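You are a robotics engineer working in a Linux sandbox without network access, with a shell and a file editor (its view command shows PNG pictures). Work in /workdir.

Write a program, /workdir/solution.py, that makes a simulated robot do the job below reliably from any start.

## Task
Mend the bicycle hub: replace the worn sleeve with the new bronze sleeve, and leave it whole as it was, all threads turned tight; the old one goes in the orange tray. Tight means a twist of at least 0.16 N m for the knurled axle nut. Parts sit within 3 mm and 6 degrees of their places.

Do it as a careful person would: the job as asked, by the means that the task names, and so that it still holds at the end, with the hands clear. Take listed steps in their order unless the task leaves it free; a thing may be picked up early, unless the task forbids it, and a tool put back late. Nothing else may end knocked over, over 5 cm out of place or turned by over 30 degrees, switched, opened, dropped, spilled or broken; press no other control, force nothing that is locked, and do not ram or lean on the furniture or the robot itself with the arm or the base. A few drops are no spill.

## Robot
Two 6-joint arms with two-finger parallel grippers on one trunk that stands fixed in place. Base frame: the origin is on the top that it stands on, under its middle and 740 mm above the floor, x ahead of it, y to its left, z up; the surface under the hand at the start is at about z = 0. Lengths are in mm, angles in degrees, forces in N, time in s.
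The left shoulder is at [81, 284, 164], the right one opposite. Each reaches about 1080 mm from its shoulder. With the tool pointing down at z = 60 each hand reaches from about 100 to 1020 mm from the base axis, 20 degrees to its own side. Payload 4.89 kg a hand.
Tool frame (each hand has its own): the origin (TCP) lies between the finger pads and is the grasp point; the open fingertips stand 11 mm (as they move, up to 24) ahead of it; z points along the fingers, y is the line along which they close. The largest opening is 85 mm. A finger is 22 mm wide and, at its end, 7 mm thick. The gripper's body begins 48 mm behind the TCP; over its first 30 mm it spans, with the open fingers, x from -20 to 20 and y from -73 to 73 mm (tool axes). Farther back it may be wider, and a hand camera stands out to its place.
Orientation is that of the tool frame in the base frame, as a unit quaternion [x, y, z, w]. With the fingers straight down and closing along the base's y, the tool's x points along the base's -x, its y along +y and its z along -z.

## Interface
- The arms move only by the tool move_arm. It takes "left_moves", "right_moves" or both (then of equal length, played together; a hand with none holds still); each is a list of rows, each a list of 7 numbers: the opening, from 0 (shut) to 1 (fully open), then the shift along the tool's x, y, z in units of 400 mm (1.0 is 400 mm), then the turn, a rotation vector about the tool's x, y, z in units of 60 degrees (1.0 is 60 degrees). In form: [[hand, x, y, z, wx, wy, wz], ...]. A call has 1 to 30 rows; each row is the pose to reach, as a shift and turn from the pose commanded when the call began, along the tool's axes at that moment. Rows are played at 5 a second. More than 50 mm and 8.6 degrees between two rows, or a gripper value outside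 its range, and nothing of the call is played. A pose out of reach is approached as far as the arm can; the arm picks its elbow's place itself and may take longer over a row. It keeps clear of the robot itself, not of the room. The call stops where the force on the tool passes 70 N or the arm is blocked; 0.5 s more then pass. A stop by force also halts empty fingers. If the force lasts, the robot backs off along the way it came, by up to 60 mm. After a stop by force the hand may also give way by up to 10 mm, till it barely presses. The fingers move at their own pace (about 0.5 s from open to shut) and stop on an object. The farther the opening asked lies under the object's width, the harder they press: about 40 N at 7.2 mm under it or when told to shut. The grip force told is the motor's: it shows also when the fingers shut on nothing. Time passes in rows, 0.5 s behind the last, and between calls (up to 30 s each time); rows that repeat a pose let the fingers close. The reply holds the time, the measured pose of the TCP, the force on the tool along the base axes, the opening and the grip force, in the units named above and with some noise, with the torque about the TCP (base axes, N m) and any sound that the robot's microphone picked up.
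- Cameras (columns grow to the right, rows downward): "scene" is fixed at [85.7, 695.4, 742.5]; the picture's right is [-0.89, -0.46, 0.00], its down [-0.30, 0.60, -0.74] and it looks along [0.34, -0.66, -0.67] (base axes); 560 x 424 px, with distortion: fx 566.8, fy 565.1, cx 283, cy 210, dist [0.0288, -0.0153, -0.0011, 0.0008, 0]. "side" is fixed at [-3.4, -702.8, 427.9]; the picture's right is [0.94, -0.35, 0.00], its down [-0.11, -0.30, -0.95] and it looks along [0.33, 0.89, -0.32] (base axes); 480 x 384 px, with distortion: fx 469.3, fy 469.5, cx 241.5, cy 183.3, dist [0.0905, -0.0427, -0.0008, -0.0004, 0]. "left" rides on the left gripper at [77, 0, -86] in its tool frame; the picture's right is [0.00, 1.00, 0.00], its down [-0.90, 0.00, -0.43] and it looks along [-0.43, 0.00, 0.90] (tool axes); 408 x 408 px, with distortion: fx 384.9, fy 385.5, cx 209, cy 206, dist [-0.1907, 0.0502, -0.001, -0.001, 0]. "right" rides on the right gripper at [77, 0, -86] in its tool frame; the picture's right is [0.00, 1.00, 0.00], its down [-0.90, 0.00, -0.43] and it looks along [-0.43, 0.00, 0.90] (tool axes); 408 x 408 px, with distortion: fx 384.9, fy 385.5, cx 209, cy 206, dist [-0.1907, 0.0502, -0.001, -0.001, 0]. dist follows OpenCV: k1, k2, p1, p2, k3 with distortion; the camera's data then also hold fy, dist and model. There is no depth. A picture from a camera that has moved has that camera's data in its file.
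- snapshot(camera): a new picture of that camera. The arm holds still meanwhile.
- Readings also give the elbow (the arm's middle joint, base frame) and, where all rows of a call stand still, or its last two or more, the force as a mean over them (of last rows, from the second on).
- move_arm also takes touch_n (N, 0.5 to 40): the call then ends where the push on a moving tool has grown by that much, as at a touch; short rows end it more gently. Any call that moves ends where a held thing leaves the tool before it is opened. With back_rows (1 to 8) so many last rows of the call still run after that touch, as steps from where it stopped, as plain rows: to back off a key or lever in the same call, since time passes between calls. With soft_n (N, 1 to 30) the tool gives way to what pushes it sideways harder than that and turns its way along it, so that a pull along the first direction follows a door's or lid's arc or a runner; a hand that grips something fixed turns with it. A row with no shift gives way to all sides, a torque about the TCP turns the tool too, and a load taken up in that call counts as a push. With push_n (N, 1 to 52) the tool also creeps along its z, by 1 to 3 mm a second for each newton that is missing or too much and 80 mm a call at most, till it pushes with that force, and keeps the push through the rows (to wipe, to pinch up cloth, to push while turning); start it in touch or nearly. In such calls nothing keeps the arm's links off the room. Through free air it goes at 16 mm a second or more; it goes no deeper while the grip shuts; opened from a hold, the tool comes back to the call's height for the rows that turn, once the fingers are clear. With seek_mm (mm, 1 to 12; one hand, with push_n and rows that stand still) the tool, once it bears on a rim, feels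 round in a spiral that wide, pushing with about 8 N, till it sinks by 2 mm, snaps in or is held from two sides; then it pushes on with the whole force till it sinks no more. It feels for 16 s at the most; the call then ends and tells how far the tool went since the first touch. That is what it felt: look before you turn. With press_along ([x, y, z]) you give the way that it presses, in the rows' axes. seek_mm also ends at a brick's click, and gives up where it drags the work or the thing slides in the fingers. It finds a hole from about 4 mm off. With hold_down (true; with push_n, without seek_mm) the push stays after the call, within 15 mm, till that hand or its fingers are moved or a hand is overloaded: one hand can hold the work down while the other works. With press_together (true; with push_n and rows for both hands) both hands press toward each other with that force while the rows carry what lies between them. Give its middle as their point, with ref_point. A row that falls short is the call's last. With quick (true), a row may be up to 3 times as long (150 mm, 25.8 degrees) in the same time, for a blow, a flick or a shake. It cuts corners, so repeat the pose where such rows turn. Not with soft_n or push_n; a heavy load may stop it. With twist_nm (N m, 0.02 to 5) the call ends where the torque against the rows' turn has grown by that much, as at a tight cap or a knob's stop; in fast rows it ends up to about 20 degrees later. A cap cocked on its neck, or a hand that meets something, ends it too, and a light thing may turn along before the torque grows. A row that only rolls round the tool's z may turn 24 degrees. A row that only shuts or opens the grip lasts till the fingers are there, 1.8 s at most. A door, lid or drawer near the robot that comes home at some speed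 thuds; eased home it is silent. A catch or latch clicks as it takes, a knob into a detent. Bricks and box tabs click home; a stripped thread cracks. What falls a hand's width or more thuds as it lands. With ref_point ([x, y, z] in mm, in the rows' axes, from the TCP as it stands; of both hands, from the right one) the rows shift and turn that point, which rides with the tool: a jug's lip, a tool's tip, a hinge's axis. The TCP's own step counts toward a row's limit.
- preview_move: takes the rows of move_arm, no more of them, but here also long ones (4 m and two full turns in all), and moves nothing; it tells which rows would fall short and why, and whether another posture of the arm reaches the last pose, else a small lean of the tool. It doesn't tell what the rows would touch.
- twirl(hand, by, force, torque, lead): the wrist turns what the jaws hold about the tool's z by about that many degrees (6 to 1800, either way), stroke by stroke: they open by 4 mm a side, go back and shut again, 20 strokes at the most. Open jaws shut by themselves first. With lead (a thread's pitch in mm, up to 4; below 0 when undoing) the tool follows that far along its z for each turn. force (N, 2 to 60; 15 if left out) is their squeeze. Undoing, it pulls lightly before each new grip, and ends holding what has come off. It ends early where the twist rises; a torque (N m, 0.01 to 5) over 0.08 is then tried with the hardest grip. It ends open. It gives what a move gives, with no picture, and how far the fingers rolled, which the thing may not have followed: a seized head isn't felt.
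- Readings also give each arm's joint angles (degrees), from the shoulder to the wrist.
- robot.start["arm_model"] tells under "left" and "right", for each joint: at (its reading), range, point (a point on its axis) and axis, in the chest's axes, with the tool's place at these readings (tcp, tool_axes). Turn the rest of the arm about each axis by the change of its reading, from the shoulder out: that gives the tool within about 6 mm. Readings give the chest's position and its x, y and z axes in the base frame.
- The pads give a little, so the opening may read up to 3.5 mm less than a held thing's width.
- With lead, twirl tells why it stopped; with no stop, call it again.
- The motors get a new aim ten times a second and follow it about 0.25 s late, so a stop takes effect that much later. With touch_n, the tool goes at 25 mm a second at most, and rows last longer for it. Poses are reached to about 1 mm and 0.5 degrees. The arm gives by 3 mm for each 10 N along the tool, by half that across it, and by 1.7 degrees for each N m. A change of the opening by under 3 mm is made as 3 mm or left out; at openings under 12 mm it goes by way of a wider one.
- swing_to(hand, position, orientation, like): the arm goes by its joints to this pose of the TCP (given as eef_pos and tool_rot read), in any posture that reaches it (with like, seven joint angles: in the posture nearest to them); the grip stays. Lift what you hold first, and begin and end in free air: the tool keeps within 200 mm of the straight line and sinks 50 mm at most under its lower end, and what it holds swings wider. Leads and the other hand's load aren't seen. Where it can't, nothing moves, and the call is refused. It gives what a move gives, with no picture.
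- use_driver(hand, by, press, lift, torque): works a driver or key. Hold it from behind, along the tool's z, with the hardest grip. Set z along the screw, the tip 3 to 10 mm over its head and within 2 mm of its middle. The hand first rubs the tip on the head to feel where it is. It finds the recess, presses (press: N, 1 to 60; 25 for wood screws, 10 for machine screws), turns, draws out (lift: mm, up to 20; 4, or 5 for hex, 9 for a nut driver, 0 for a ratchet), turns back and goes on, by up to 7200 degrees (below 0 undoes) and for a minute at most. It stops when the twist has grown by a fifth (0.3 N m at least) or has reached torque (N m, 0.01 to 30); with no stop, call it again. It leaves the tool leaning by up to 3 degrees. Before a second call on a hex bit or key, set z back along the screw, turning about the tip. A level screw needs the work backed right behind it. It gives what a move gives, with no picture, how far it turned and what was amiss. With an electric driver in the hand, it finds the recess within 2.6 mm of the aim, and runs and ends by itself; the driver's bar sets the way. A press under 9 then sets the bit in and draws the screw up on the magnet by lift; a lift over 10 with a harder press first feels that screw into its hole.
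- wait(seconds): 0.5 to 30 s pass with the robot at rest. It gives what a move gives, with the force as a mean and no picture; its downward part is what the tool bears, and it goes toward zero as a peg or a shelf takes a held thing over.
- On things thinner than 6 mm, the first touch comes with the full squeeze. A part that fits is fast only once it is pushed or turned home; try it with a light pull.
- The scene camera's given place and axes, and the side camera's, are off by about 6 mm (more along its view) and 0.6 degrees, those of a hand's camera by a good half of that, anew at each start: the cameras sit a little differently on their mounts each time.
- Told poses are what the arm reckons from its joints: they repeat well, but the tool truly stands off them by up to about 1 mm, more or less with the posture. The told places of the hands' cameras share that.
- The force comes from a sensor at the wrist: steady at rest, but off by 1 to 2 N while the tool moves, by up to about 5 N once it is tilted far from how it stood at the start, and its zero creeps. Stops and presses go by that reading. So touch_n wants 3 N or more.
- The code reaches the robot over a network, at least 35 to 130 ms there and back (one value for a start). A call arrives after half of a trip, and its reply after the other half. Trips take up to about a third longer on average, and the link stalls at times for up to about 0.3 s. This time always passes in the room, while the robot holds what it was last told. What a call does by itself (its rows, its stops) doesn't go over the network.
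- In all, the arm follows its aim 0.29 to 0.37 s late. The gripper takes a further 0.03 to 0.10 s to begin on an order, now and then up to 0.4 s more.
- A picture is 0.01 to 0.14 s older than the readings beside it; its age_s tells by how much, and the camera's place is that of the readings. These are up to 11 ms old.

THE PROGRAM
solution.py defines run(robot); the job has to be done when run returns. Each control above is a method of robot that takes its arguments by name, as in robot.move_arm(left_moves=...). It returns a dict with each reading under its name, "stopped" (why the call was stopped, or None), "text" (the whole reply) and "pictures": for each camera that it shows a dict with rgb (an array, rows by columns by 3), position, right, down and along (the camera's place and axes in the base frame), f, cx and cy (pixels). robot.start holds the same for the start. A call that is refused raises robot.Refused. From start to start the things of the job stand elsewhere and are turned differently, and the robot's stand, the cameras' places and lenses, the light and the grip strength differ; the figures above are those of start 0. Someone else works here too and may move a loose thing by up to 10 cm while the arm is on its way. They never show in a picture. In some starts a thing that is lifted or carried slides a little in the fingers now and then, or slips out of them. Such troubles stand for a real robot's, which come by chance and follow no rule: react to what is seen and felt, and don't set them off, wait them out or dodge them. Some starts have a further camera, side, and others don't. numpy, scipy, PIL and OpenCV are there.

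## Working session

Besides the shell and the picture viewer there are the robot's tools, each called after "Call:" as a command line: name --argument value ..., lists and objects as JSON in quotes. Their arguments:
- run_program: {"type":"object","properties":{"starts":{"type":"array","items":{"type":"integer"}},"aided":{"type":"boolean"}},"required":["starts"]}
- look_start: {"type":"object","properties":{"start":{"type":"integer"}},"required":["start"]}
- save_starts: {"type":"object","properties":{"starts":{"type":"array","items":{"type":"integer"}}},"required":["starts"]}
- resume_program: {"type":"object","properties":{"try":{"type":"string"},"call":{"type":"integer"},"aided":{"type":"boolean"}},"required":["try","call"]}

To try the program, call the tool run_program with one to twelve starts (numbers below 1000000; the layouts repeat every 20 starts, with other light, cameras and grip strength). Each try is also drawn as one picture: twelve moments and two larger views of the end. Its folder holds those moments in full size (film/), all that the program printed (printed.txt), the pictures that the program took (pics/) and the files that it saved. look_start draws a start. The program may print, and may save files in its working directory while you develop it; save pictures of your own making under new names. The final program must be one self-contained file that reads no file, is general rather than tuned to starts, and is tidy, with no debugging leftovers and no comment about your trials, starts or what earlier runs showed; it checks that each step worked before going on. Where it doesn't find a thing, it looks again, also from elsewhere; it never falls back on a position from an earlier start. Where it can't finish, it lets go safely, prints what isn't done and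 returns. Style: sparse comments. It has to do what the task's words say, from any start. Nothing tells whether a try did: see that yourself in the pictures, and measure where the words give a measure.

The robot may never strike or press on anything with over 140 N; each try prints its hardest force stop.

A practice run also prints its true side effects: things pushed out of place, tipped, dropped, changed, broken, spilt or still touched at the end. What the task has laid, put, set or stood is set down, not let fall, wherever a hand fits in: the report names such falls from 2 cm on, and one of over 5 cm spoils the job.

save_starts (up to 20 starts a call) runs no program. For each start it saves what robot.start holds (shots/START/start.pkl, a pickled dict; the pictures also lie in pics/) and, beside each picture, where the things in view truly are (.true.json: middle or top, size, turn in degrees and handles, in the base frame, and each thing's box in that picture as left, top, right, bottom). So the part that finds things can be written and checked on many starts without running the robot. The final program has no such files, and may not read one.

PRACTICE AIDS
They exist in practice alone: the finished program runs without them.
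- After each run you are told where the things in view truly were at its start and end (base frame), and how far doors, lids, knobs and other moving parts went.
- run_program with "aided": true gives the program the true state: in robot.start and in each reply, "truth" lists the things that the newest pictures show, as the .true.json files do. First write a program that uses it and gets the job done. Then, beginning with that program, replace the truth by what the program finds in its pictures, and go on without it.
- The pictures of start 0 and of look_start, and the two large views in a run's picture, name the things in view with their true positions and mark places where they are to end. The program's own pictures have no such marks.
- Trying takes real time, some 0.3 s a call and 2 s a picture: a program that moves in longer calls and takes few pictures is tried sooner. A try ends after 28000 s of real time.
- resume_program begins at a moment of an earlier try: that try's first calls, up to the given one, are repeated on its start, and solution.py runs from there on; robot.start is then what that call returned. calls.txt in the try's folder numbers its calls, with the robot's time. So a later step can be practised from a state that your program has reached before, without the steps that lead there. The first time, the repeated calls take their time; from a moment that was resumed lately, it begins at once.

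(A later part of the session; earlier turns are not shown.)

View /workdir/runs/033_start137/film.png

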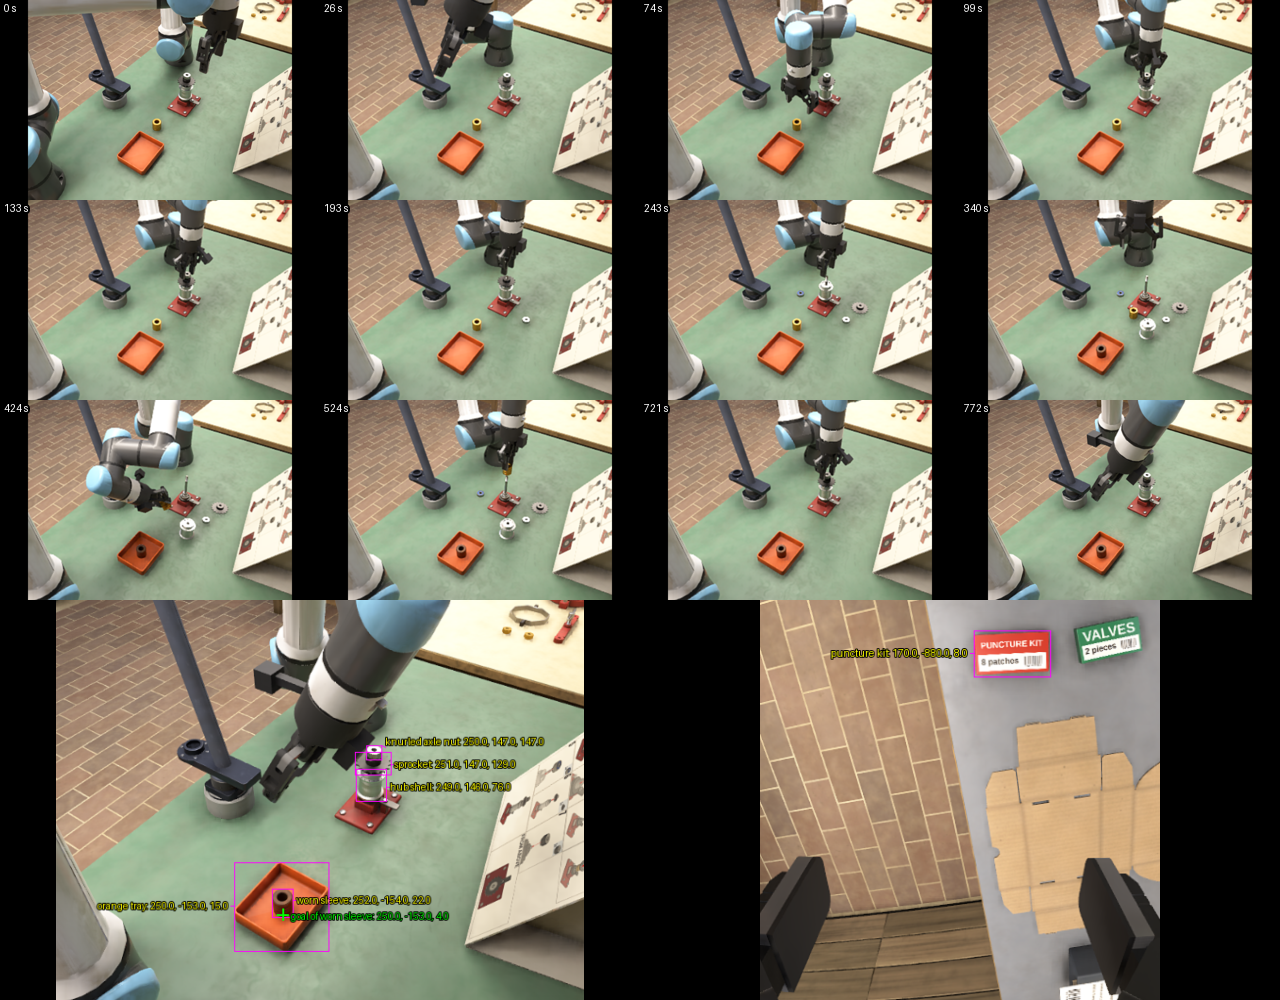

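View /workdir/runs/033_start139/film.png

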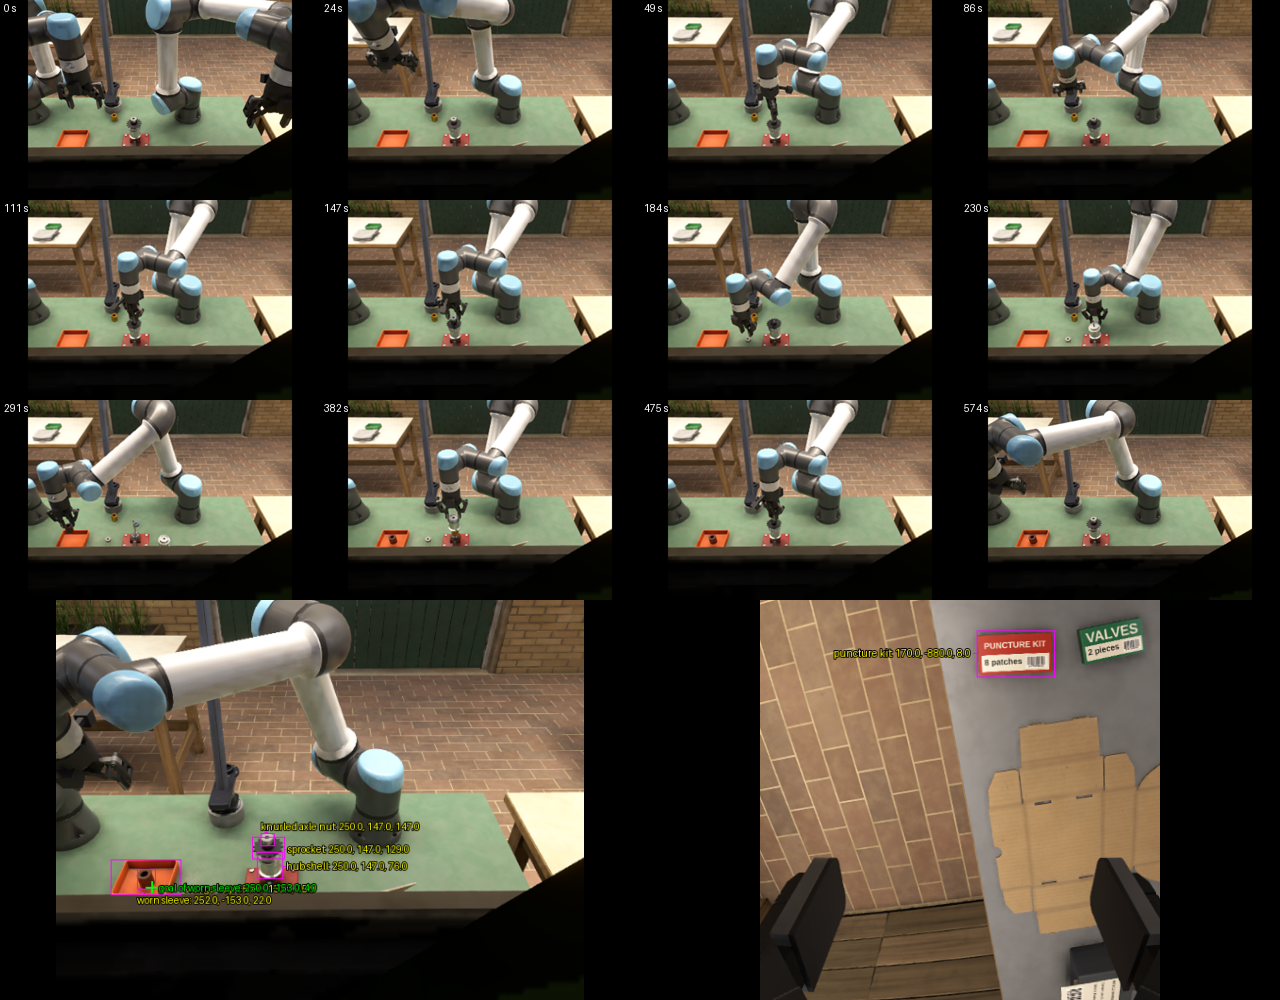

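```bash
cd /workdir && ls runs/033_start137 && head -5 runs/033_start137/calls.txt && tail -25 runs/033_start137/calls.txt | cut -c1-200
```

```text
calls.txt
film
film.png
pics
printed.txt
solution.py
1 1.3 s move_arm
2 6.0 s move_arm
3 10.1 s move_arm
4 11.6 s move_arm
5 11.8 s preview_move
445 741.0 s move_arm
446 744.7 s move_arm
447 745.8 s move_arm
448 748.7 s move_arm
449 749.8 s move_arm
450 751.1 s move_arm
451 752.2 s move_arm
452 753.5 s move_arm
453 754.4 s move_arm
454 755.4 s move_arm
455 756.3 s move_arm
456 757.2 s move_arm
457 758.1 s move_arm
458 759.0 s move_arm
459 760.0 s move_arm
460 760.9 s move_arm
461 762.0 s move_arm
462 763.7 s move_arm
463 763.8 s snapshot
464 764.3 s preview_move
465 764.5 s preview_move
466 766.4 s move_arm
467 770.3 s move_arm
468 770.4 s snapshot
469 771.9 s move_arm
```

Call:
run_program --starts '[142,143,144,145,146,147,148,149,150,151]'

```text
start 142: the program ran to its end; ended at 600 s after 370 calls; force stops 0; side effects: none; picture: runs/034_start142/film.png
truly, at the start (base frame, mm): bronze sleeve middle [392.0, -74.0, 18.0], turned 154.0 degrees; hub shell middle [300.0, 47.0, 76.0], turned -90.0 degrees; sealed bearing middle [300.0, 47.0, 113.0], turned -90.0 degrees; sprocket middle [300.0, 47.0, 129.0], turned -90.0 degrees; knurled axle nut middle [300.0, 47.0, 147.0], turned -90.0 degrees; orange tray top [298.0, -199.0, 4.0], turned 17.0 degrees; hub leaflet middle [652.0, -5.0, 133.0], turned -98.0 degrees
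truly, at the end (base frame, mm): 
the worn sleeve slipped out of the fingers; trying again
The hub is mended and the worn sleeve is in the tray.

start 143: the program ran to its end; ended at 578 s after 334 calls; force stops 0; side effects: none; picture: runs/034_start143/film.png
truly, at the start (base frame, mm): bronze sleeve middle [462.0, -5.0, 18.0], turned -7.0 degrees; hub shell middle [300.0, 97.0, 76.0], turned -90.0 degrees; sprocket middle [300.0, 97.0, 129.0], turned -90.0 degrees; knurled axle nut middle [300.0, 97.0, 147.0], turned -90.0 degrees; orange tray top [300.0, -203.0, 4.0], turned -90.0 degrees; hub leaflet middle [684.0, 77.0, 133.0], turned -95.0 degrees; orange tray middle [300.0, -203.0, 15.0], turned -90.0 degrees
truly, at the end (base frame, mm): bronze sleeve middle [301.0, 98.0, 72.0], turned -2.0 degrees; hub shell middle [299.0, 98.0, 76.0], turned -90.0 degrees; sprocket middle [300.0, 97.0, 129.0], turned -90.0 degrees; knurled axle nut middle [300.0, 97.0, 147.0], turned 64.0 degrees; worn sleeve middle [301.0, -203.0, 22.0], turned -90.0 degrees; orange tray top [300.0, -203.0, 4.0], turned -90.0 degrees; orange tray middle [300.0, -203.0, 15.0], turned -90.0 degrees; puncture kit middle [220.0, -930.0, 8.0], turned -6.0 degrees
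The hub is mended and the worn sleeve is in the tray.

start 144: the program ran to its end; ended at 588 s after 336 calls; force stops 0; side effects: none; picture: runs/034_start144/film.png
truly, at the start (base frame, mm): bronze sleeve middle [154.0, 104.0, 18.0], turned 17.0 degrees; hub shell middle [250.0, 147.0, 76.0], turned -90.0 degrees; sprocket middle [250.0, 147.0, 129.0], turned -90.0 degrees; knurled axle nut middle [250.0, 147.0, 147.0], turned -90.0 degrees; orange tray top [276.0, -83.0, 4.0], turned -35.0 degrees; hub leaflet middle [584.0, 119.0, 133.0], turned -108.0 degrees; orange tray middle [276.0, -83.0, 15.0], turned -35.0 degrees
truly, at the end (base frame, mm): hub shell middle [250.0, 147.0, 76.0], turned -90.0 degrees; sprocket middle [250.0, 147.0, 129.0], turned -90.0 degrees; knurled axle nut middle [250.0, 147.0, 147.0], turned 65.0 degrees; worn sleeve middle [277.0, -83.0, 22.0], turned -60.0 degrees; orange tray top [276.0, -83.0, 4.0], turned -35.0 degrees; orange tray middle [276.0, -83.0, 15.0], turned -35.0 degrees; hub leaflet middle [584.0, 119.0, 133.0], turned -108.0 degrees; puncture kit middle [170.0, -880.0, 8.0], turned -6.0 degrees
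The hub is mended and the worn sleeve is in the tray.

start 145: the program ran to its end; ended at 614 s after 362 calls; force stops 1, the hardest at 70 N; side effects: none; picture: runs/034_start145/film.png
truly, at the start (base frame, mm): bronze sleeve middle [238.0, -28.0, 18.0], turned -180.0 degrees; hub shell middle [200.0, 97.0, 76.0], turned -90.0 degrees; sprocket middle [200.0, 97.0, 129.0], turned -90.0 degrees; knurled axle nut middle [200.0, 97.0, 147.0], turned -90.0 degrees; orange tray top [200.0, -203.0, 4.0], turned -90.0 degrees; hub leaflet middle [533.0, 199.0, 133.0], turned -70.0 degrees
truly, at the end (base frame, mm): bronze sleeve middle [201.0, 97.0, 72.0], turned 180.0 degrees; hub shell middle [200.0, 96.0, 76.0], turned -90.0 degrees; sprocket middle [200.0, 96.0, 129.0], turned -90.0 degrees; knurled axle nut middle [200.0, 97.0, 147.0], turned 62.0 degrees; worn sleeve middle [200.0, -204.0, 22.0], turned -90.0 degrees; orange tray top [200.0, -203.0, 4.0], turned -90.0 degrees; orange tray middle [200.0, -203.0, 15.0], turned -90.0 degrees; puncture kit middle [120.0, -930.0, 8.0], turned -6.0 degrees; valve box middle [250.0, -930.0, 8.0], turned 5.0 degrees
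the bearing slipped out of the fingers; trying again
The hub is mended and the worn sleeve is in the tray.

start 146: the program ran to its end; ended at 572 s after 350 calls; force stops 0; side effects: none; picture: runs/034_start146/film.png
truly, at the start (base frame, mm): bronze sleeve middle [133.0, -2.0, 18.0], turned 147.0 degrees; hub shell middle [250.0, 147.0, 76.0], turned -90.0 degrees; sprocket middle [250.0, 147.0, 129.0], turned -90.0 degrees; knurled axle nut middle [250.0, 147.0, 147.0], turned -90.0 degrees; orange tray top [329.0, -69.0, 4.0], turned -133.0 degrees; hub leaflet middle [505.0, 244.0, 133.0], turned -91.0 degrees; orange tray middle [329.0, -69.0, 15.0], turned -133.0 degrees
truly, at the end (base frame, mm): hub shell middle [250.0, 147.0, 76.0], turned -90.0 degrees; sprocket middle [249.0, 147.0, 129.0], turned -90.0 degrees; knurled axle nut middle [250.0, 147.0, 147.0], turned 59.0 degrees; worn sleeve middle [330.0, -69.0, 22.0], turned -105.0 degrees; orange tray top [329.0, -69.0, 4.0], turned -133.0 degrees; orange tray middle [329.0, -69.0, 15.0], turned -133.0 degrees; hub leaflet middle [505.0, 244.0, 133.0], turned -91.0 degrees; puncture kit middle [170.0, -880.0, 8.0], turned -6.0 degrees
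The hub is mended and the worn sleeve is in the tray.

start 147: the program ran to its end; ended at 582 s after 340 calls; force stops 0; side effects: none; picture: runs/034_start147/film.png
truly, at the start (base frame, mm): bronze sleeve middle [120.0, 153.0, 18.0], turned -67.0 degrees; hub shell middle [200.0, 147.0, 76.0], turned -90.0 degrees; sprocket middle [200.0, 147.0, 129.0], turned -90.0 degrees; knurled axle nut middle [200.0, 147.0, 147.0], turned -90.0 degrees; orange tray top [253.0, -14.0, 4.0], turned 71.0 degrees; hub leaflet middle [542.0, 86.0, 133.0], turned -100.0 degrees; orange tray middle [253.0, -14.0, 15.0], turned 71.0 degrees
truly, at the end (base frame, mm): hub shell middle [200.0, 148.0, 76.0], turned -90.0 degrees; sprocket middle [200.0, 146.0, 129.0], turned -90.0 degrees; knurled axle nut middle [200.0, 147.0, 147.0], turned 69.0 degrees; worn sleeve middle [255.0, -13.0, 22.0], turned -90.0 degrees; orange tray top [253.0, -14.0, 4.0], turned 71.0 degrees; orange tray middle [253.0, -14.0, 15.0], turned 71.0 degrees; hub leaflet middle [542.0, 86.0, 133.0], turned -100.0 degrees; puncture kit middle [120.0, -880.0, 8.0], turned -6.0 degrees; brown mailer left inner wall middle [170.0, -1008.0, 2.0], turned to 0.0 degrees (shut 90.0, open 0.0); valve box middle [250.0, -880.0, 8.0], turned 5.0 degrees
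truly, parts that move: brown mailer left inner wall turns from 90 (shut) to 0 (open) degrees: 0 at the start, 0 to 0 on the way, 0 at the end
The hub is mended and the worn sleeve is in the tray.

start 148: the program ran to its end; ended at 556 s after 335 calls; force stops 0; side effects: none; picture: runs/034_start148/film.png
truly, at the start (base frame, mm): bronze sleeve middle [217.0, 204.0, 18.0], turned -118.0 degrees; hub shell middle [250.0, 97.0, 76.0], turned -90.0 degrees; sealed bearing middle [250.0, 97.0, 113.0], turned -90.0 degrees; sprocket middle [250.0, 97.0, 129.0], turned -90.0 degrees; knurled axle nut middle [250.0, 97.0, 147.0], turned -90.0 degrees; orange tray top [250.0, -203.0, 4.0], turned -90.0 degrees; hub leaflet middle [528.0, 96.0, 133.0], turned -90.0 degrees; orange tray middle [250.0, -203.0, 15.0], turned -90.0 degrees
truly, at the end (base frame, mm): bronze sleeve middle [250.0, 97.0, 72.0], turned -119.0 degrees; hub shell middle [250.0, 97.0, 76.0], turned -90.0 degrees; sealed bearing middle [250.0, 97.0, 113.0], turned -90.0 degrees; sprocket middle [249.0, 97.0, 129.0], turned -90.0 degrees; knurled axle nut middle [250.0, 97.0, 147.0], turned 69.0 degrees; worn sleeve middle [252.0, -203.0, 22.0], turned -90.0 degrees; orange tray top [250.0, -203.0, 4.0], turned -90.0 degrees; orange tray middle [250.0, -203.0, 15.0], turned -90.0 degrees; puncture kit middle [170.0, -930.0, 8.0], turned -6.0 degrees
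The hub is mended and the worn sleeve is in the tray.

start 149: the program ran to its end; ended at 595 s after 363 calls; force stops 0; side effects: none; picture: runs/034_start149/film.png
truly, at the start (base frame, mm): bronze sleeve middle [215.0, -25.0, 18.0], turned 99.0 degrees; hub shell middle [200.0, 97.0, 76.0], turned -90.0 degrees; sprocket middle [200.0, 97.0, 129.0], turned -90.0 degrees; knurled axle nut middle [200.0, 97.0, 147.0], turned -90.0 degrees; orange tray top [200.0, -203.0, 4.0], turned -90.0 degrees; hub leaflet middle [437.0, 25.0, 133.0], turned -83.0 degrees
truly, at the end (base frame, mm): bronze sleeve middle [201.0, 98.0, 72.0], turned 97.0 degrees; hub shell middle [200.0, 98.0, 76.0], turned -90.0 degrees; sprocket middle [200.0, 98.0, 129.0], turned -90.0 degrees; knurled axle nut middle [200.0, 97.0, 147.0], turned 62.0 degrees; worn sleeve middle [201.0, -202.0, 22.0], turned -90.0 degrees; orange tray top [200.0, -203.0, 4.0], turned -90.0 degrees; orange tray middle [200.0, -203.0, 15.0], turned -90.0 degrees; hub leaflet middle [437.0, 25.0, 133.0], turned -83.0 degrees; puncture kit middle [120.0, -930.0, 8.0], turned -6.0 degrees; valve box middle [250.0, -930.0, 8.0], turned 5.0 degrees
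the bearing slipped out of the fingers; trying again
The hub is mended and the worn sleeve is in the tray.

start 150: the program ran to its end; ended at 577 s after 339 calls; force stops 0; side effects: none; picture: runs/034_start150/film.png
truly, at the start (base frame, mm): bronze sleeve middle [310.0, 168.0, 18.0], turned 29.0 degrees; hub shell middle [300.0, 47.0, 76.0], turned -90.0 degrees; sprocket middle [300.0, 47.0, 129.0], turned -90.0 degrees; knurled axle nut middle [300.0, 47.0, 147.0], turned -90.0 degrees; orange tray top [300.0, -253.0, 4.0], turned -90.0 degrees; hub leaflet middle [603.0, -77.0, 133.0], turned -98.0 degrees; orange tray middle [300.0, -253.0, 15.0], turned -90.0 degrees
truly, at the end (base frame, mm): bronze sleeve middle [301.0, 46.0, 72.0], turned 30.0 degrees; hub shell middle [300.0, 47.0, 76.0], turned -90.0 degrees; sprocket middle [300.0, 47.0, 129.0], turned -90.0 degrees; knurled axle nut middle [300.0, 47.0, 147.0], turned 28.0 degrees; worn sleeve middle [302.0, -254.0, 22.0], turned -90.0 degrees; orange tray top [300.0, -253.0, 4.0], turned -90.0 degrees; orange tray middle [300.0, -253.0, 15.0], turned -90.0 degrees; hub leaflet middle [603.0, -77.0, 133.0], turned -98.0 degrees; puncture kit middle [220.0, -980.0, 8.0], turned -6.0 degrees
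The hub is mended and the worn sleeve is in the tray.

start 151: the program ran to its end; ended at 539 s after 334 calls; force stops 0; side effects: none; picture: runs/034_start151/film.png
truly, at the start (base frame, mm): bronze sleeve middle [195.0, 47.0, 18.0], turned 2.0 degrees; hub shell middle [250.0, 147.0, 76.0], turned -90.0 degrees; sprocket middle [250.0, 147.0, 129.0], turned -90.0 degrees; knurled axle nut middle [250.0, 147.0, 147.0], turned -90.0 degrees; orange tray top [250.0, -153.0, 4.0], turned -90.0 degrees; hub leaflet middle [575.0, 235.0, 133.0], turned -84.0 degrees
truly, at the end (base frame, mm): hub shell middle [250.0, 147.0, 76.0], turned -90.0 degrees; sprocket middle [250.0, 146.0, 129.0], turned -90.0 degrees; knurled axle nut middle [250.0, 147.0, 147.0], turned 70.0 degrees; worn sleeve middle [252.0, -154.0, 22.0], turned -90.0 degrees; orange tray top [250.0, -153.0, 4.0], turned -90.0 degrees; orange tray middle [250.0, -153.0, 15.0], turned -90.0 degrees; puncture kit middle [170.0, -880.0, 8.0], turned -6.0 degrees
The hub is mended and the worn sleeve is in the tray.
```

```bash
cd /workdir && sed -n 1130,1640p solution.py
```

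```text
        centres = centres[(gap > -6) & (gap < shape.radius + 6)]
        if not len(centres):
            return []
        found = [s for axis in any_axes(part) for s in best_places(shape, views, centres, axis, slack, 60)]
        found = [polish(shape, views, s.centre, s.axis, 3, False) for s in leaders(found, 14)]
        propped = [self.bench.distance(shape.placed(s.centre, s.axis)).min() < 5 for s in found]
        return [seen if prop else seen._replace(score=seen.score / 2)
                for seen, prop in zip(found, propped) if self.plausible(part, views, seen)]

    def plausible(self, part, views, seen):
        """Whether a sighting has the part's colour and outline, and stands clear of the other things."""
        bench, points = self.bench, part.shape.placed(seen.centre, seen.axis)
        loose = [other for other in self.parts if not bench.on_axle(other)]
        return (seen.quality > part.sure / 2 and min(bench.hub_distance(points).min(), points[:, 2].min()) > -4.5
                and bench.distance(points, loose).min() > -18
                and has_colour(part, views, seen) and misfit_area(part.shape, views, seen) < 0.5)

    def sorted_views(self, part, views, thorough):
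        """A thorough search does not count on the loose parts being where they were left."""
        trusted = [other for other in self.parts
                   if self.bench.on_axle(other) or other.centre is not None and not thorough]
        for view in filter(None, views):
            self.bench.sort_pixels(view, part, trusted)
            yield view

    def candidates(self, part, views, thorough):
        """Unexplained things of about the part's size in views from afar, the nearest to its last place first."""
        size, found = np.hypot(2 * part.shape.radius, part.shape.height), []
        self.bench.note_tray(views, 18)
        for view in self.sorted_views(part, views, thorough):
            self.bench.note_table(view)
            found += self.bench.strays(view, size / 3, size + (70 if thorough else 25))
        return sorted(found, key=lambda place: norm(place - self.last_seen[part]))

    def guesses(self, part, views, thorough):
        """Places worth a closer look: near where the part was last, round the hub, then farther and farther."""
        hub, last, yaw = self.bench.hub, self.last_seen[part], -90 * thorough
        yield from self.candidates(part, views, thorough)
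        if norm((last - hub)[:2]) < 12:
            yield at(hub, part.home)
        yield from self.candidates(part, list(self.overviews([last], 430, yaw)), thorough)
        if thorough or box_distance(at(last, 15), self.bench.tray) < 40:
            for view in self.sorted_views(part, self.overviews([self.bench.tray.centre], 380, yaw), thorough):
                found = self.resting_poses(part, [view], self.bench.tray.centre, 55, 2.0)
                yield from (seen.centre for seen in leaders(found, 1))
        if thorough or norm((last - hub)[:2]) < 130:
            views = [self.look(hub + Z * 85, 330, yaw=y + yaw / 2, skip=self.parts) for y in (80, -40, -160)]
            views = list(self.sorted_views(part, views, thorough))
            if views:
                found = self.resting_poses(part, views, hub, 85, 2.0)
                found += self.leaning_poses(part, views, hub + Z * 95, np.array([85, 95, 90]), 2.0)
                yield from (seen.centre for seen in leaders(found, 3, apart=20, turned=180))
            yield from self.candidates(part, views, thorough)
        for view in self.overviews(sorted(SURVEY + OUTSKIRTS, key=lambda place: norm(place - last[:2])), yaw=yaw):
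            yield from self.candidates(part, [view], thorough)

    def identify(self, part, views, place):
        """The part's pose near a place in close views, unless another loose part was left there or fits better."""
        def merit(seen):
            return seen.score * seen.quality * (1 - misfit_area(part.shape, views, seen))

        best = max([NOTHING, *self.resting_poses(part, views, place, 30, 1.2)], key=merit)
        if best.quality < max(0.45, part.sure + 0.2):
            leaning = max([NOTHING, *self.leaning_poses(part, views, place, np.array([20, 20, 18]), 1.5)], key=merit)
            if 0.85 * merit(leaning) > merit(best):
                same = len(leaders([leaning, best], 2, 4, 6)) == 1
                best = best._replace(score=leaning.score, quality=leaning.quality) if same else leaning
        for rival in self.parts:
            if rival.centre is not None and norm(rival.centre - best.centre) < 5 and not self.bench.on_axle(rival):
                return NOTHING
            if best.quality and best.centre[2] < 50 and rival.shape is not part.shape and not self.bench.on_axle(rival):
                other = strongest(self.resting_poses(rival, views, best.centre, 8, 1.2))
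                if other.score > best.score and other.quality > rival.sure:
                    return NOTHING
        return best

    def inspect(self, part, place, thorough):
        """Look closely from two sides, and from more if something is there; take the pose if it is this part."""
        self.inspections += 1
        distance = 165 + 1.2 * max(part.shape.height, 2 * part.shape.radius)
        around, views = lattice(place - 12, place + 12, 3), []
        for sides in (((0, -130), (0, -20)), ((NADIR, 0), (0, 105))):
            looks = [self.look(place, distance, pitch, yaw + 35 * (self.inspections % 3), self.parts)
                     for pitch, yaw in sides]
            views += self.sorted_views(part, looks, thorough)
            views.sort(key=lambda view: -view.lookup(view.stray, around).mean())
            if not views:
                break
            best = self.identify(part, views[:2], place)
            inside = part.shape.placed(best.centre, best.axis, 0.7)
            unexplained = np.mean([view.lookup(view.stray, inside) for view in views[:2]])
            if best.quality > part.sure * (0.75 if unexplained > 0.2 else 1.05):
                part.centre, part.axis = best.centre, best.axis * (-1 if part.two_way and best.axis[2] < 0 else 1)
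                return True
            if views[0].lookup(views[0].stray, around).mean() < 0.1:
                break
        return False

    def locate(self, part, views=()):
        for thorough in (False, True):
            if thorough:
                self.withdraw()
            tried = []
            for place in self.guesses(part, () if thorough else views, thorough):
                if sum(norm(place - other) < 15 for other in tried) < 1 + thorough:
                    tried.append(place)
                    if self.inspect(part, place, thorough):
                        return
        raise GiveUp(f'the {part.name} was not found')

    def lose_track(self, part):
        self.last_seen[part], part.centre = part.centre, None

    def confirm(self, part):
        """Check from close by that the part is as believed; its centre as seen now, or None."""
        views = [self.snap()]
        seen = polish(part.shape, views, part.centre, part.axis, 7, True)
        upright = abs(part.axis[2]) > 0.99
        if upright and not part.two_way and not self.bench.on_axle(part):
            if polish(part.shape, views, seen.centre, -part.axis, 5, True).score > seen.score:
                return None
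        if seen.quality > (0.25 if upright else 0.1) and has_colour(part, views, seen, 6):
            return seen.centre if upright or norm(seen.centre - part.centre) > 2.5 else part.centre
        return None

    def gauge(self, just_gripped=False):
        """Follow how far the part that is held by its top has slid in the fingers since it was gripped."""
        arm, hold, views = self.arm, self.held, [self.snap()]
        shape, tool, axis = hold.part.shape, arm.tool, -arm.tool.apply(Z)
        slides = lattice((-2, 0, -2), (2, 0, 2), 0.5) if just_gripped else lattice((-6, 0, -6), (6, 0, 13), 0.5)
        centres = arm.tcp + tool.apply(Z * hold.part.above + slides)
        centre = centres[scores(shape, views, centres, axis, 0.4).argmax()]
        centre = centre + align(shape, views, lambda x: (centre + x, axis, None), np.ones(3))
        offset = tool.inv().apply(centre - arm.tcp)
        clear = sighting(shape, views, centre, axis).quality > 0.25
        if just_gripped:
            self.gauge_bias = (offset - hold.offset) * clear
        elif clear:
            self.held = hold._replace(offset=offset - self.gauge_bias)

    # Handling

    def plan_grip(self, part):
        """The best free and reachable way to take hold of the part as it lies: (hold, TCP, rotation) or None."""
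        if self.bench.on_axle(part):
            return holds(part)[0][1], at(self.bench.hub, part.centre[2] + part.above), orient(0)
        usual, options = self.put_down_yaw.get(part, 0), []
        turns = {tuple(hold.axis): frame(-hold.axis).T for _, hold in holds(part)}
        for axis in (part.axis, -part.axis) if part.two_way else (part.axis,):
            for spin in np.arange(0, 360, 15) + (bearing(axis) if abs(axis[2]) < 0.99 else 0):
                facing = frame(axis) @ orient(spin).as_matrix()
                for cost, hold in holds(part):
                    tool = facing @ turns[tuple(hold.axis)]
                    if -tool[2, 2] > 0.48 and (abs(tool[2, 1]) < 0.3 or hold.angle == 0):
                        cost += (1 + tool[2, 2]) / 2 + abs(tool[2, 1]) + abs(wrap(bearing(-tool[:, 0]) - usual)) / 900
                        options.append((cost, hold, part.centre - tool @ hold.offset, tool))
        options.sort(key=lambda option: option[0])
        refused = []
        for margin, limit in ((12, 1), (1, np.inf)):
            for cost, hold, pos, tool in options:
                if cost > limit or len(refused) > 30:
                    break
                rot = Rot.from_matrix(tool)
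                if any(np.allclose(tool, other) for other in refused) or not self.arm.suits(pos, rot):
                    continue
                if self.grip_is_free(hold, pos, rot, margin):
                    above = pos - rot.apply(Z) * STAND_OFF
                    if self.reaches([(above + Z * 100, rot), (above, rot), (pos, rot), (pos + Z * 100, rot)]):
                        return hold, pos, rot
                    refused.append(tool)
        return None

    def grip_is_free(self, hold, pos, rot, margin):
        hand = hand_model(round(hold.width))
        if (pos[2] + rot.apply(hand[:, :3])[:, 2] - hand[:, 3]).min() < 1:
            return False
        skip = [] if hold.angle else [hold.part]
        back = -rot.apply(Z)
        way = [pos + back * d for d in (0, 12, 25)] + [pos + back * STAND_OFF + Z * up for up in (0, 40, 90)]
        return (self.gaps([(pos, rot)], hold.width + 4, skip).min() > margin
                and self.gaps([(p, rot) for p in way], min(hold.width + 16, 85), skip).min() > margin
                and self.gaps([(pos + Z * up, rot) for up in (15, 40, 80)], hold.width, [hold.part]).min() > margin)

    def plan_drag(self, part):
        """Where to set the shut fingertips on a part, and the shift towards free space: (TCP, rotation, shift)."""
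        skin = part.shape.placed(part.centre, part.axis)
        top = skin[skin[:, 2] > skin[:, 2].max() - 1.5].mean(axis=0)

        def room(shift):
            gaps = [self.bench.distance(skin + shift * share, [part]).min() for share in (0.15, 0.5, 1)]
            return 4 * min(*gaps, 0) + min(gaps[-1], 40) + abs(shift @ part.axis) / 10

        refused = 0
        for shift in sorted((heading(bearing(part.axis) + a) * 35 for a in range(0, 360, 30)), key=room)[:-4:-1]:
            for pitch in (0, 20, -20, 40, -40):
                for yaw in sorted(range(-180, 180, 15), key=abs):
                    rot = orient(yaw) * turn(Y * pitch)
                    pos = top - rot.apply(Z * fingertip(0) - X * 11 * np.sign(pitch))
                    poses = [(p, rot) for p in (pos + Z * 100, pos + Z * 40, pos, pos + shift, pos + shift + Z * 50)]
                    if refused < 15 and self.arm.suits(pos, rot) and self.gaps(poses, 0, [part]).min() > 2:
                        if self.reaches(poses):
                            return pos, rot, shift
                        refused += 1
        return None

    def drag(self, part):
        """Draw a part that cannot be gripped out of its corner, under a light press of the fingertips."""
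        arm, plan = self.arm, self.plan_drag(part)
        if plan:
            pos, rot, shift = plan
            self.travel(pos + Z * 30, rot, 0.1)
            self.touches(pos + Z * 2, 3, 4)
            press = {'push_n': 3, 'press_along': rot.inv().apply(-Z).tolist()}
            arm.line(arm.pos, hold=4, **press)
            arm.line(arm.pos + shift, 3, **press)
            self.line(arm.pos + Z * 45, 10)
        self.lose_track(part)

    def pick(self, part):
        """Try once to take hold of the part."""
        if part.centre is None:
            self.locate(part)
        arm = self.arm
        plan = self.plan_grip(part)
        if plan is None:
            self.drag(part)
            return
        hold, pos, rot = plan
        back = -rot.apply(Z)
        self.travel(pos + back * STAND_OFF, rot, min(hold.width + 16, 85))
        centre = self.confirm(part)
        if centre is None:
            self.lose_track(part)
            return
        if not self.bench.on_axle(part) and norm(centre - part.centre) > 0.1:
            pos, part.centre = pos + centre - part.centre, centre
            self.line(pos + back * STAND_OFF)
        met = self.touches(pos, 5, 8) and norm(arm.pos - pos) > 2.5
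        if not met:
            arm.jaws(0)
        self.lose_track(part)
        if met or abs(arm.width - hold.width) > 4:
            arm.jaws(hold.width + 16)
            self.line(pos + back * STAND_OFF, 10)
            return
        self.held = hold._replace(width=arm.width, offset=hold.offset + arm.tool.inv().apply(pos - arm.tcp) * [1, 0, 1])
        if hold.angle == 0:
            self.gauge(just_gripped=True)

    def plan_place(self, spots):
        """A free and reachable pose in which to let go of the held part: (TCP, rotation, tilt of the part)."""
        hold, refused = self.held, 0
        for _, pitch, height, tilt in stances(hold):
            for spot in spots:
                options = []
                for yaw in range(-180, 180, 15):
                    rot = orient(yaw) * turn(Y * pitch)
                    pos = at(spot - rot.apply(hold.offset), spot[2] + height)
                    back = -rot.apply(Z) * STAND_OFF
                    poses = [(p, rot) for p in (pos, pos + Z * 50, pos + back, pos + back + Z * 60)]
                    if tilt > 80:
                        poses += self.next_grips(spot, yaw, hold.angle, tilt)
                    if all(self.arm.suits(*pose) for pose in poses):
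                        gap = self.gaps(poses, min(hold.width + 16, 85)).min()
                        options.append((abs(yaw) / 20 - min(gap, 30), yaw, gap, poses))
                for _, _, gap, poses in sorted(options)[:3]:
                    if gap > 6 and refused < 30:
                        if self.reaches([(poses[0][0] + Z * 120, poses[0][1]), *poses[:3]]):
                            return *poses[0], tilt
                        refused += 1
        raise Blocked(f'there is no place to put the {hold.part.name} down')

    @staticmethod
    def next_grips(spot, yaw, angle, tilt):
        """Roughly where the hand must be to turn a part on further from where it is about to be laid."""
        return [(spot + Z * 32, orient(yaw) * turn(Y * (-np.copysign(45, angle) if tilt == 90 else 50)))]

    def set_down(self, spots=None):
        """Put the held part down, as near upright as the grip allows."""
        hold, part, arm = self.held, self.held.part, self.arm
        pos, rot, tilt = self.plan_place(spots or self.bench.free_spots(part))
        self.travel(pos + Z * 30, rot)
        if spots and not self.tray_is_below():
            raise Blocked('the tray has been moved')
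        self.touches(pos - Z * 8, 2, 4)
        if arm.pos[2] > pos[2] + 17:
            self.bench.avoided.append(Box(at(pos, 20), 0, (40, 40, 20)))
            raise Blocked('something stands where the part was to go')
        self.release()
        centre = pos + rot.apply(hold.offset)
        if hold.angle == 0:
            part.centre, part.axis = centre, Z
            self.put_down_yaw[part] = yaw_and_lean(rot)[0]
        else:
            self.last_seen[part] = centre

    def tray_is_below(self):
        view, tray = self.snap(), self.bench.tray
        floor = at(tray.centre, 4) + turn(Z * tray.yaw).apply(lattice((-40, -50, 0), (40, 50, 0), 5))
        return is_green(view.lookup(view.hsv, floor[view.shows(floor)])).mean() < 0.1

    def fetch(self, part):
        """End holding the part upright by its top, standing it up first if need be."""
        for _ in range(10):
            if not self.held:
                self.pick(part)
            if self.held and self.held.angle == 0:
                return
            if self.held:
                self.set_down()
        raise GiveUp(f'the {part.name} could not be picked up')

    # The steps of the job

    def pulls_free(self):
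        arm = self.arm
        self.line(arm.pos, hold=1)
        start, force = arm.pos, arm.force[2]
        self.line(start + Z * 3, 1.5, hold=2)
        if force - arm.force[2] < 4:
            return True
        self.line(start)
        return False

    def regrip(self, wrist):
        """Open, wind the wrist to this angle, and grip the nut squarely again."""
        arm, hold, nut = self.arm, self.held, self.held.part
        self.last_seen[nut] = centre = at(self.bench.hub, self.held_centre()[2])
        self.held = None
        arm.jaws(hold.width + 13)
        arm.roll(arm.wrist - wrist)
        if norm(centre + Z * nut.above - arm.pos) > 0.4:
            self.line(centre + Z * nut.above, 4)
        arm.jaws(0)
        if abs(arm.width - nut.width) > 4:
            raise Slipped('the nut is no longer on the axle')
        self.held = hold._replace(offset=Z * (arm.tcp - centre)[2])

    def over_axle(self):
        return norm((self.arm.pos - self.bench.hub)[:2]) < 5

    def unscrew(self, nut):
        arm = self.arm
        for _ in range(14):
            if norm(self.held_centre() - at(self.bench.hub, nut.home)) > 6 and self.pulls_free():
                self.line(arm.pos + Z * 12, 4)
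                self.move(lambda: arm.roll(arm.wrist))
                return
            self.regrip(-165)
            self.move(lambda: arm.roll(arm.wrist - 165, PITCH))
        self.release()
        raise GiveUp('the nut does not come off')

    def take_off(self, part):
        if part.centre is None and not self.held:
            self.locate(part)
            if part.tilt < 5 and part.centre[2] < part.shape.height and self.bench.distance(part.centre, [part]) > 60:
                return
        self.fetch(part)
        if part is self.parts[0] and self.over_axle():
            self.unscrew(part)
        self.set_down()

    def discard(self, part):
        for _ in range(6):
            if self.held:
                self.set_down()
            if part.centre is None:
                self.locate(part)
            views = self.find_tray()
            if not self.bench.in_tray(part.centre):
                self.fetch(part)
                self.set_down([at(self.bench.tray.centre, 4)])
            elif polish(part.shape, views, part.centre, part.axis, 8, True).quality > 0.25:
                return
            else:
                self.lose_track(part)
        raise GiveUp('the worn sleeve did not stay in the tray')

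    def held_centre(self):
        return self.arm.tcp + self.arm.tool.apply(self.held.offset)

    def aim(self, foot, rot=None):
        """The TCP that puts the held part on the hub's axis with its foot at this height."""
        centre = at(self.bench.hub, foot + self.held.part.shape.height / 2)
        return centre - (rot or self.arm.rot).apply(self.held.offset)

    def bring_over_axle(self, part):
        self.fetch(part)
        self.travel(self.aim(AXLE_TOP + 17, orient(0)), orient(0))
        self.gauge()
        self.line(self.aim(AXLE_TOP + 6), 5)

    def is_seated(self, part):
        """Judge from just above the hub whether the part sits in its place."""
        views, home = [self.snap()], at(self.bench.hub, part.home)
        seen = polish(part.shape, views, home, Z, 1, True)
        part.centre, part.axis = home, Z
        return seen.quality > 0.3 and norm(seen.centre - home) < 3 and has_colour(part, views, seen, 6)

    def slide_on(self, part):
        arm = self.arm
        if part.centre is None and not self.held:
            self.locate(part)
            if self.bench.on_axle(part) and abs(part.centre[2] - part.home) < 2.5:
                return
        self.bring_over_axle(part)
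        for attempt in range(6):
            self.touches(arm.pos + Z * (part.home - 4 - self.held_centre()[2]), 3, 6)
            if self.held_centre()[2] > part.home + 2:
                self.gauge()
            if self.held_centre()[2] < part.home + 2.5:
                break
            self.move(lambda: arm.line(arm.pos, hold=2, push_n=8, seek_mm=3 + attempt // 2) or True)
        else:
            self.line(self.aim(AXLE_TOP + 15), 5)
            self.set_down()
            raise Blocked(f'the {part.name} does not go onto the axle')
        self.release()
        if not self.is_seated(part):
            self.lose_track(part)
            raise Slipped(f'the {part.name} does not sit in its place')

    def start_thread(self, nut):
        arm = self.arm
        self.bring_over_axle(nut)
        for press in (1.2, 1.8, 2.4):
            self.line(self.aim(AXLE_TOP + 5), 4)
            self.move(lambda: arm.roll(arm.wrist - 168))
            self.gauge()
            self.line(self.aim(AXLE_TOP + 5), 4)
            self.touches(self.aim(AXLE_TOP - 6), 1.5, 4)
            self.line(arm.pos - Z * press)
            arm.revolve(self.bench.hub, 335, PITCH, twist_nm=0.15)
            if not self.pulls_free():
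                return
        self.line(self.aim(AXLE_TOP + 15), 4)
        self.set_down()
        raise Blocked('the nut does not catch the thread')

    def screw_on(self, nut):
        arm = self.arm
        self.fetch(nut)
        if not self.over_axle() or self.pulls_free():
            self.start_thread(nut)
        for _ in range(12):
            self.regrip(165)
            if not arm.roll(330, PITCH, twist_nm=0.12) and self.tighten():
                break
        else:
            self.release()
            raise GiveUp('the nut does not come tight')
        if self.held_centre()[2] > nut.home + 3:
            self.unscrew(nut)
            raise Blocked('the nut jammed above its place')
        self.release()
        if not self.is_seated(nut):
            self.lose_track(nut)
            raise Slipped('the nut does not sit in its place')

    def tighten(self):
        """Turn the nut on in small steps, feeling its twist; False if it still runs freely."""
        arm, twists = self.arm, []
        self.regrip(60)
        self.line(arm.pos, hold=2)
        slack = arm.twist
        for step in range(25):
            arm.roll(4)
            twists.append(arm.twist - slack)
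            if twists[-1] > FULLY_TIGHT or (step > 8 and max(twists) < 0.1):
                break
        return max(twists) > TIGHT

    def persist(self, step, part):
        for _ in range(8):
            try:
                return step(part)
            except (Slipped, Blocked) as trouble:
                print(f'{trouble}; trying again')
                self.back_off()
        raise GiveUp(f'too much trouble with the {part.name}')

    def let_go(self):
        """Put down whatever is still held, and take the hand clear."""
        try:
            if self.held:
                self.set_down()
        except (GiveUp, Slipped, Blocked, self.robot.Refused):
            if self.held:
                self.arm.line(at(self.arm.pos, 20), 4, touch_n=5)
                self.arm.jaws(self.held.width + 16)
        self.arm.line(at(self.arm.pos, max(self.arm.pos[2], 330)), 15)


def run(robot):
    mechanic = Mechanic(robot)
    nut, sprocket, bearing, shell, worn, new = mechanic.parts
    steps = [(f'take off the {part.name}', mechanic.take_off, part) for part in (nut, sprocket, bearing, shell)]
    steps += [('put the worn sleeve in the tray', mechanic.discard, worn)]
    steps += [(f'fit the {part.name}', mechanic.slide_on, part) for part in (new, shell, bearing, sprocket)]
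    steps += [('screw the axle nut on tight', mechanic.screw_on, nut), ('check the tray', mechanic.discard, worn)]
    try:
        mechanic.park_idle_arm()
        mechanic.survey()
        while steps:
            mechanic.persist(*steps[0][1:])
            steps.pop(0)
        print('The hub is mended and the worn sleeve is in the tray.')
    except (GiveUp, Slipped, Blocked, robot.Refused) as reason:
        print(f'Stopped: {reason}. Not done: ' + '; '.join(step[0] for step in steps) + '.')
    mechanic.let_go()
```

View /workdir/runs/034_start142/film.png

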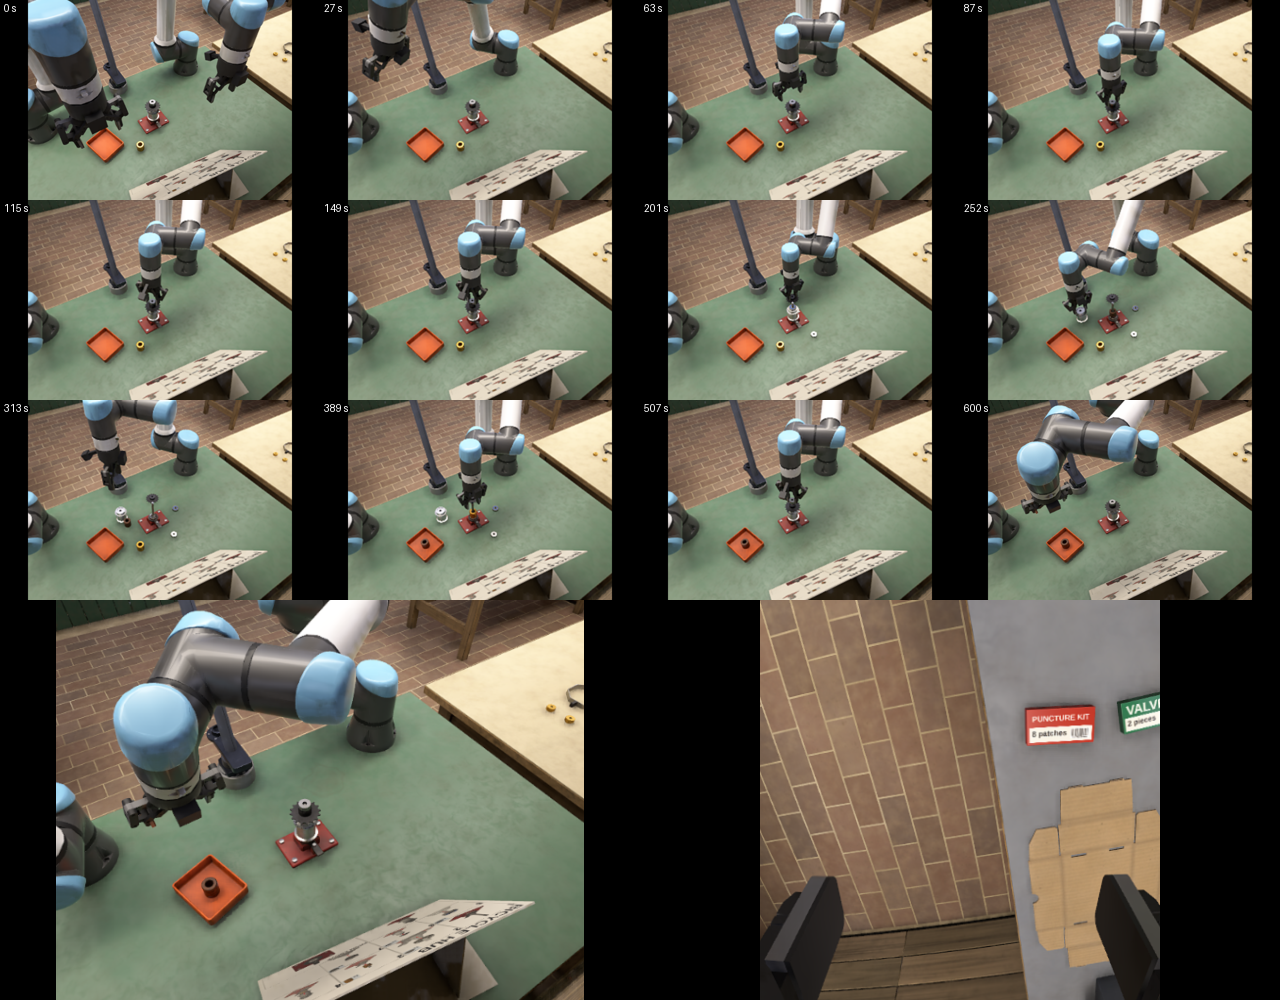

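View /workdir/runs/034_start145/film.png

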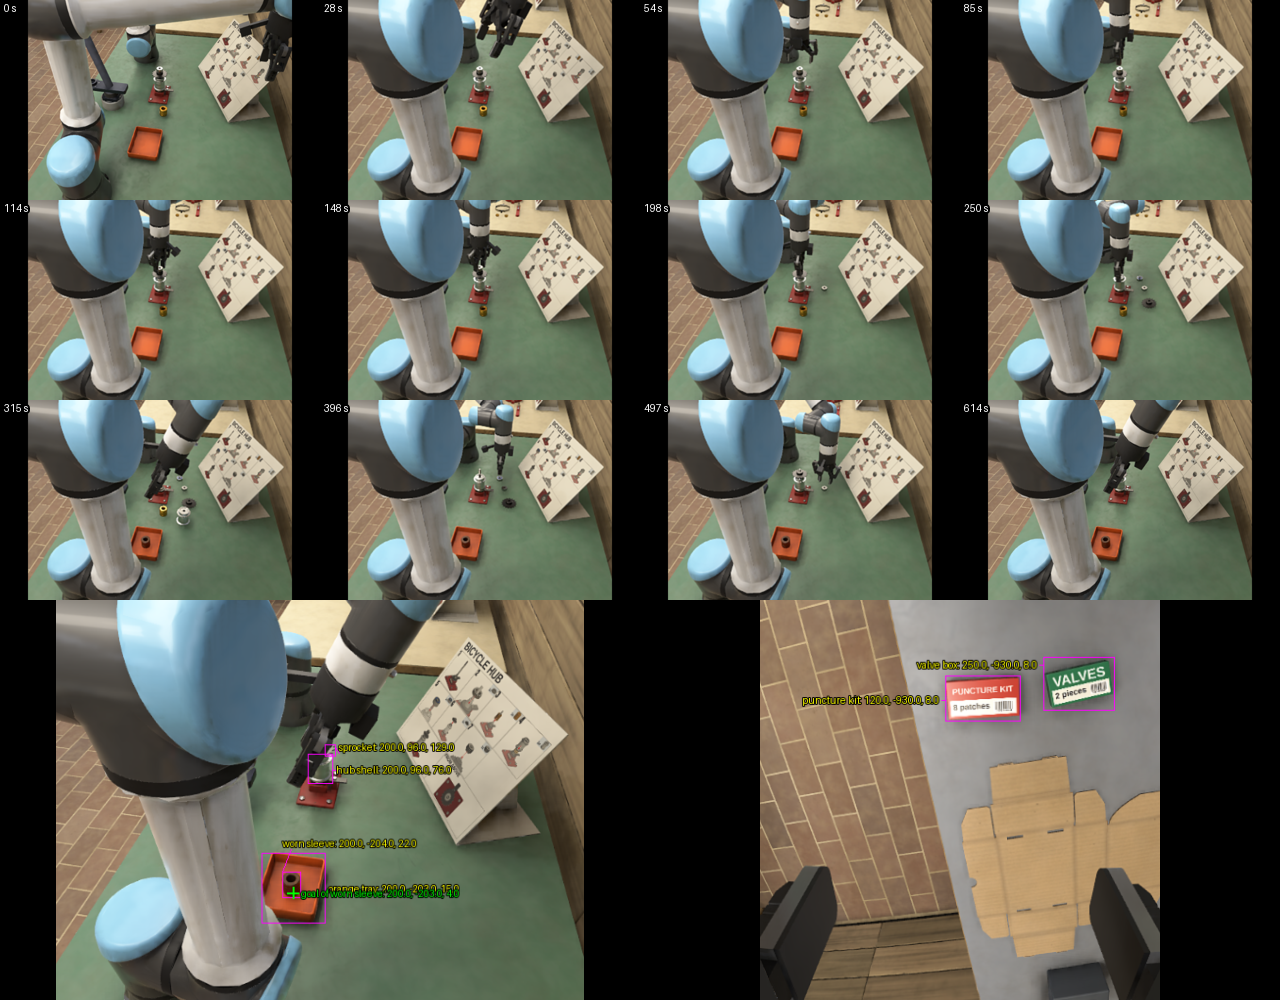

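```bash
cd /workdir; ls runs/034_start142/pics | grep png | tail -8; ls runs/034_start142/film; grep -v "move_arm$\|snapshot$\|preview_move$" runs/034_start145/calls.txt | head; cat tmp/tile.py
```

```text
338_left.png
343_left.png
349_left.png
353_left.png
357_left.png
361_left.png
408_left.png
415_left.png
00_0s.png
01_27s.png
02_63s.png
03_87s.png
04_115s.png
05_149s.png
06_201s.png
07_252s.png
08_313s.png
09_389s.png
10_507s.png
11_600s.png
import sys, glob, cv2, numpy as np, os, json
run, lo, hi, out = sys.argv[1], int(sys.argv[2]), int(sys.argv[3]), sys.argv[4]
size = int(sys.argv[5]) if len(sys.argv) > 5 else 240
cols = 1680 // size
ps = sorted((int(os.path.basename(p).split('_')[0]), p) for p in glob.glob(f'/workdir/runs/{run}/pics/*_left.png'))
ims = []
for n, p in ps:
    if lo <= n <= hi:
        j = json.load(open(p[:-3] + 'json'))
        im = cv2.resize(cv2.imread(p), (size, size), interpolation=cv2.INTER_AREA)
        cv2.putText(im, f"{n} {np.round(j['position']).astype(int).tolist()}", (3, 14), 0, 0.45, (0, 255, 255), 1)
        ims.append(im)
while len(ims) % cols: ims.append(np.zeros_like(ims[0]))
if os.path.exists(out): os.remove(out)
cv2.imwrite(out, np.vstack([np.hstack(ims[i:i + cols]) for i in range(0, len(ims), cols)]))
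```

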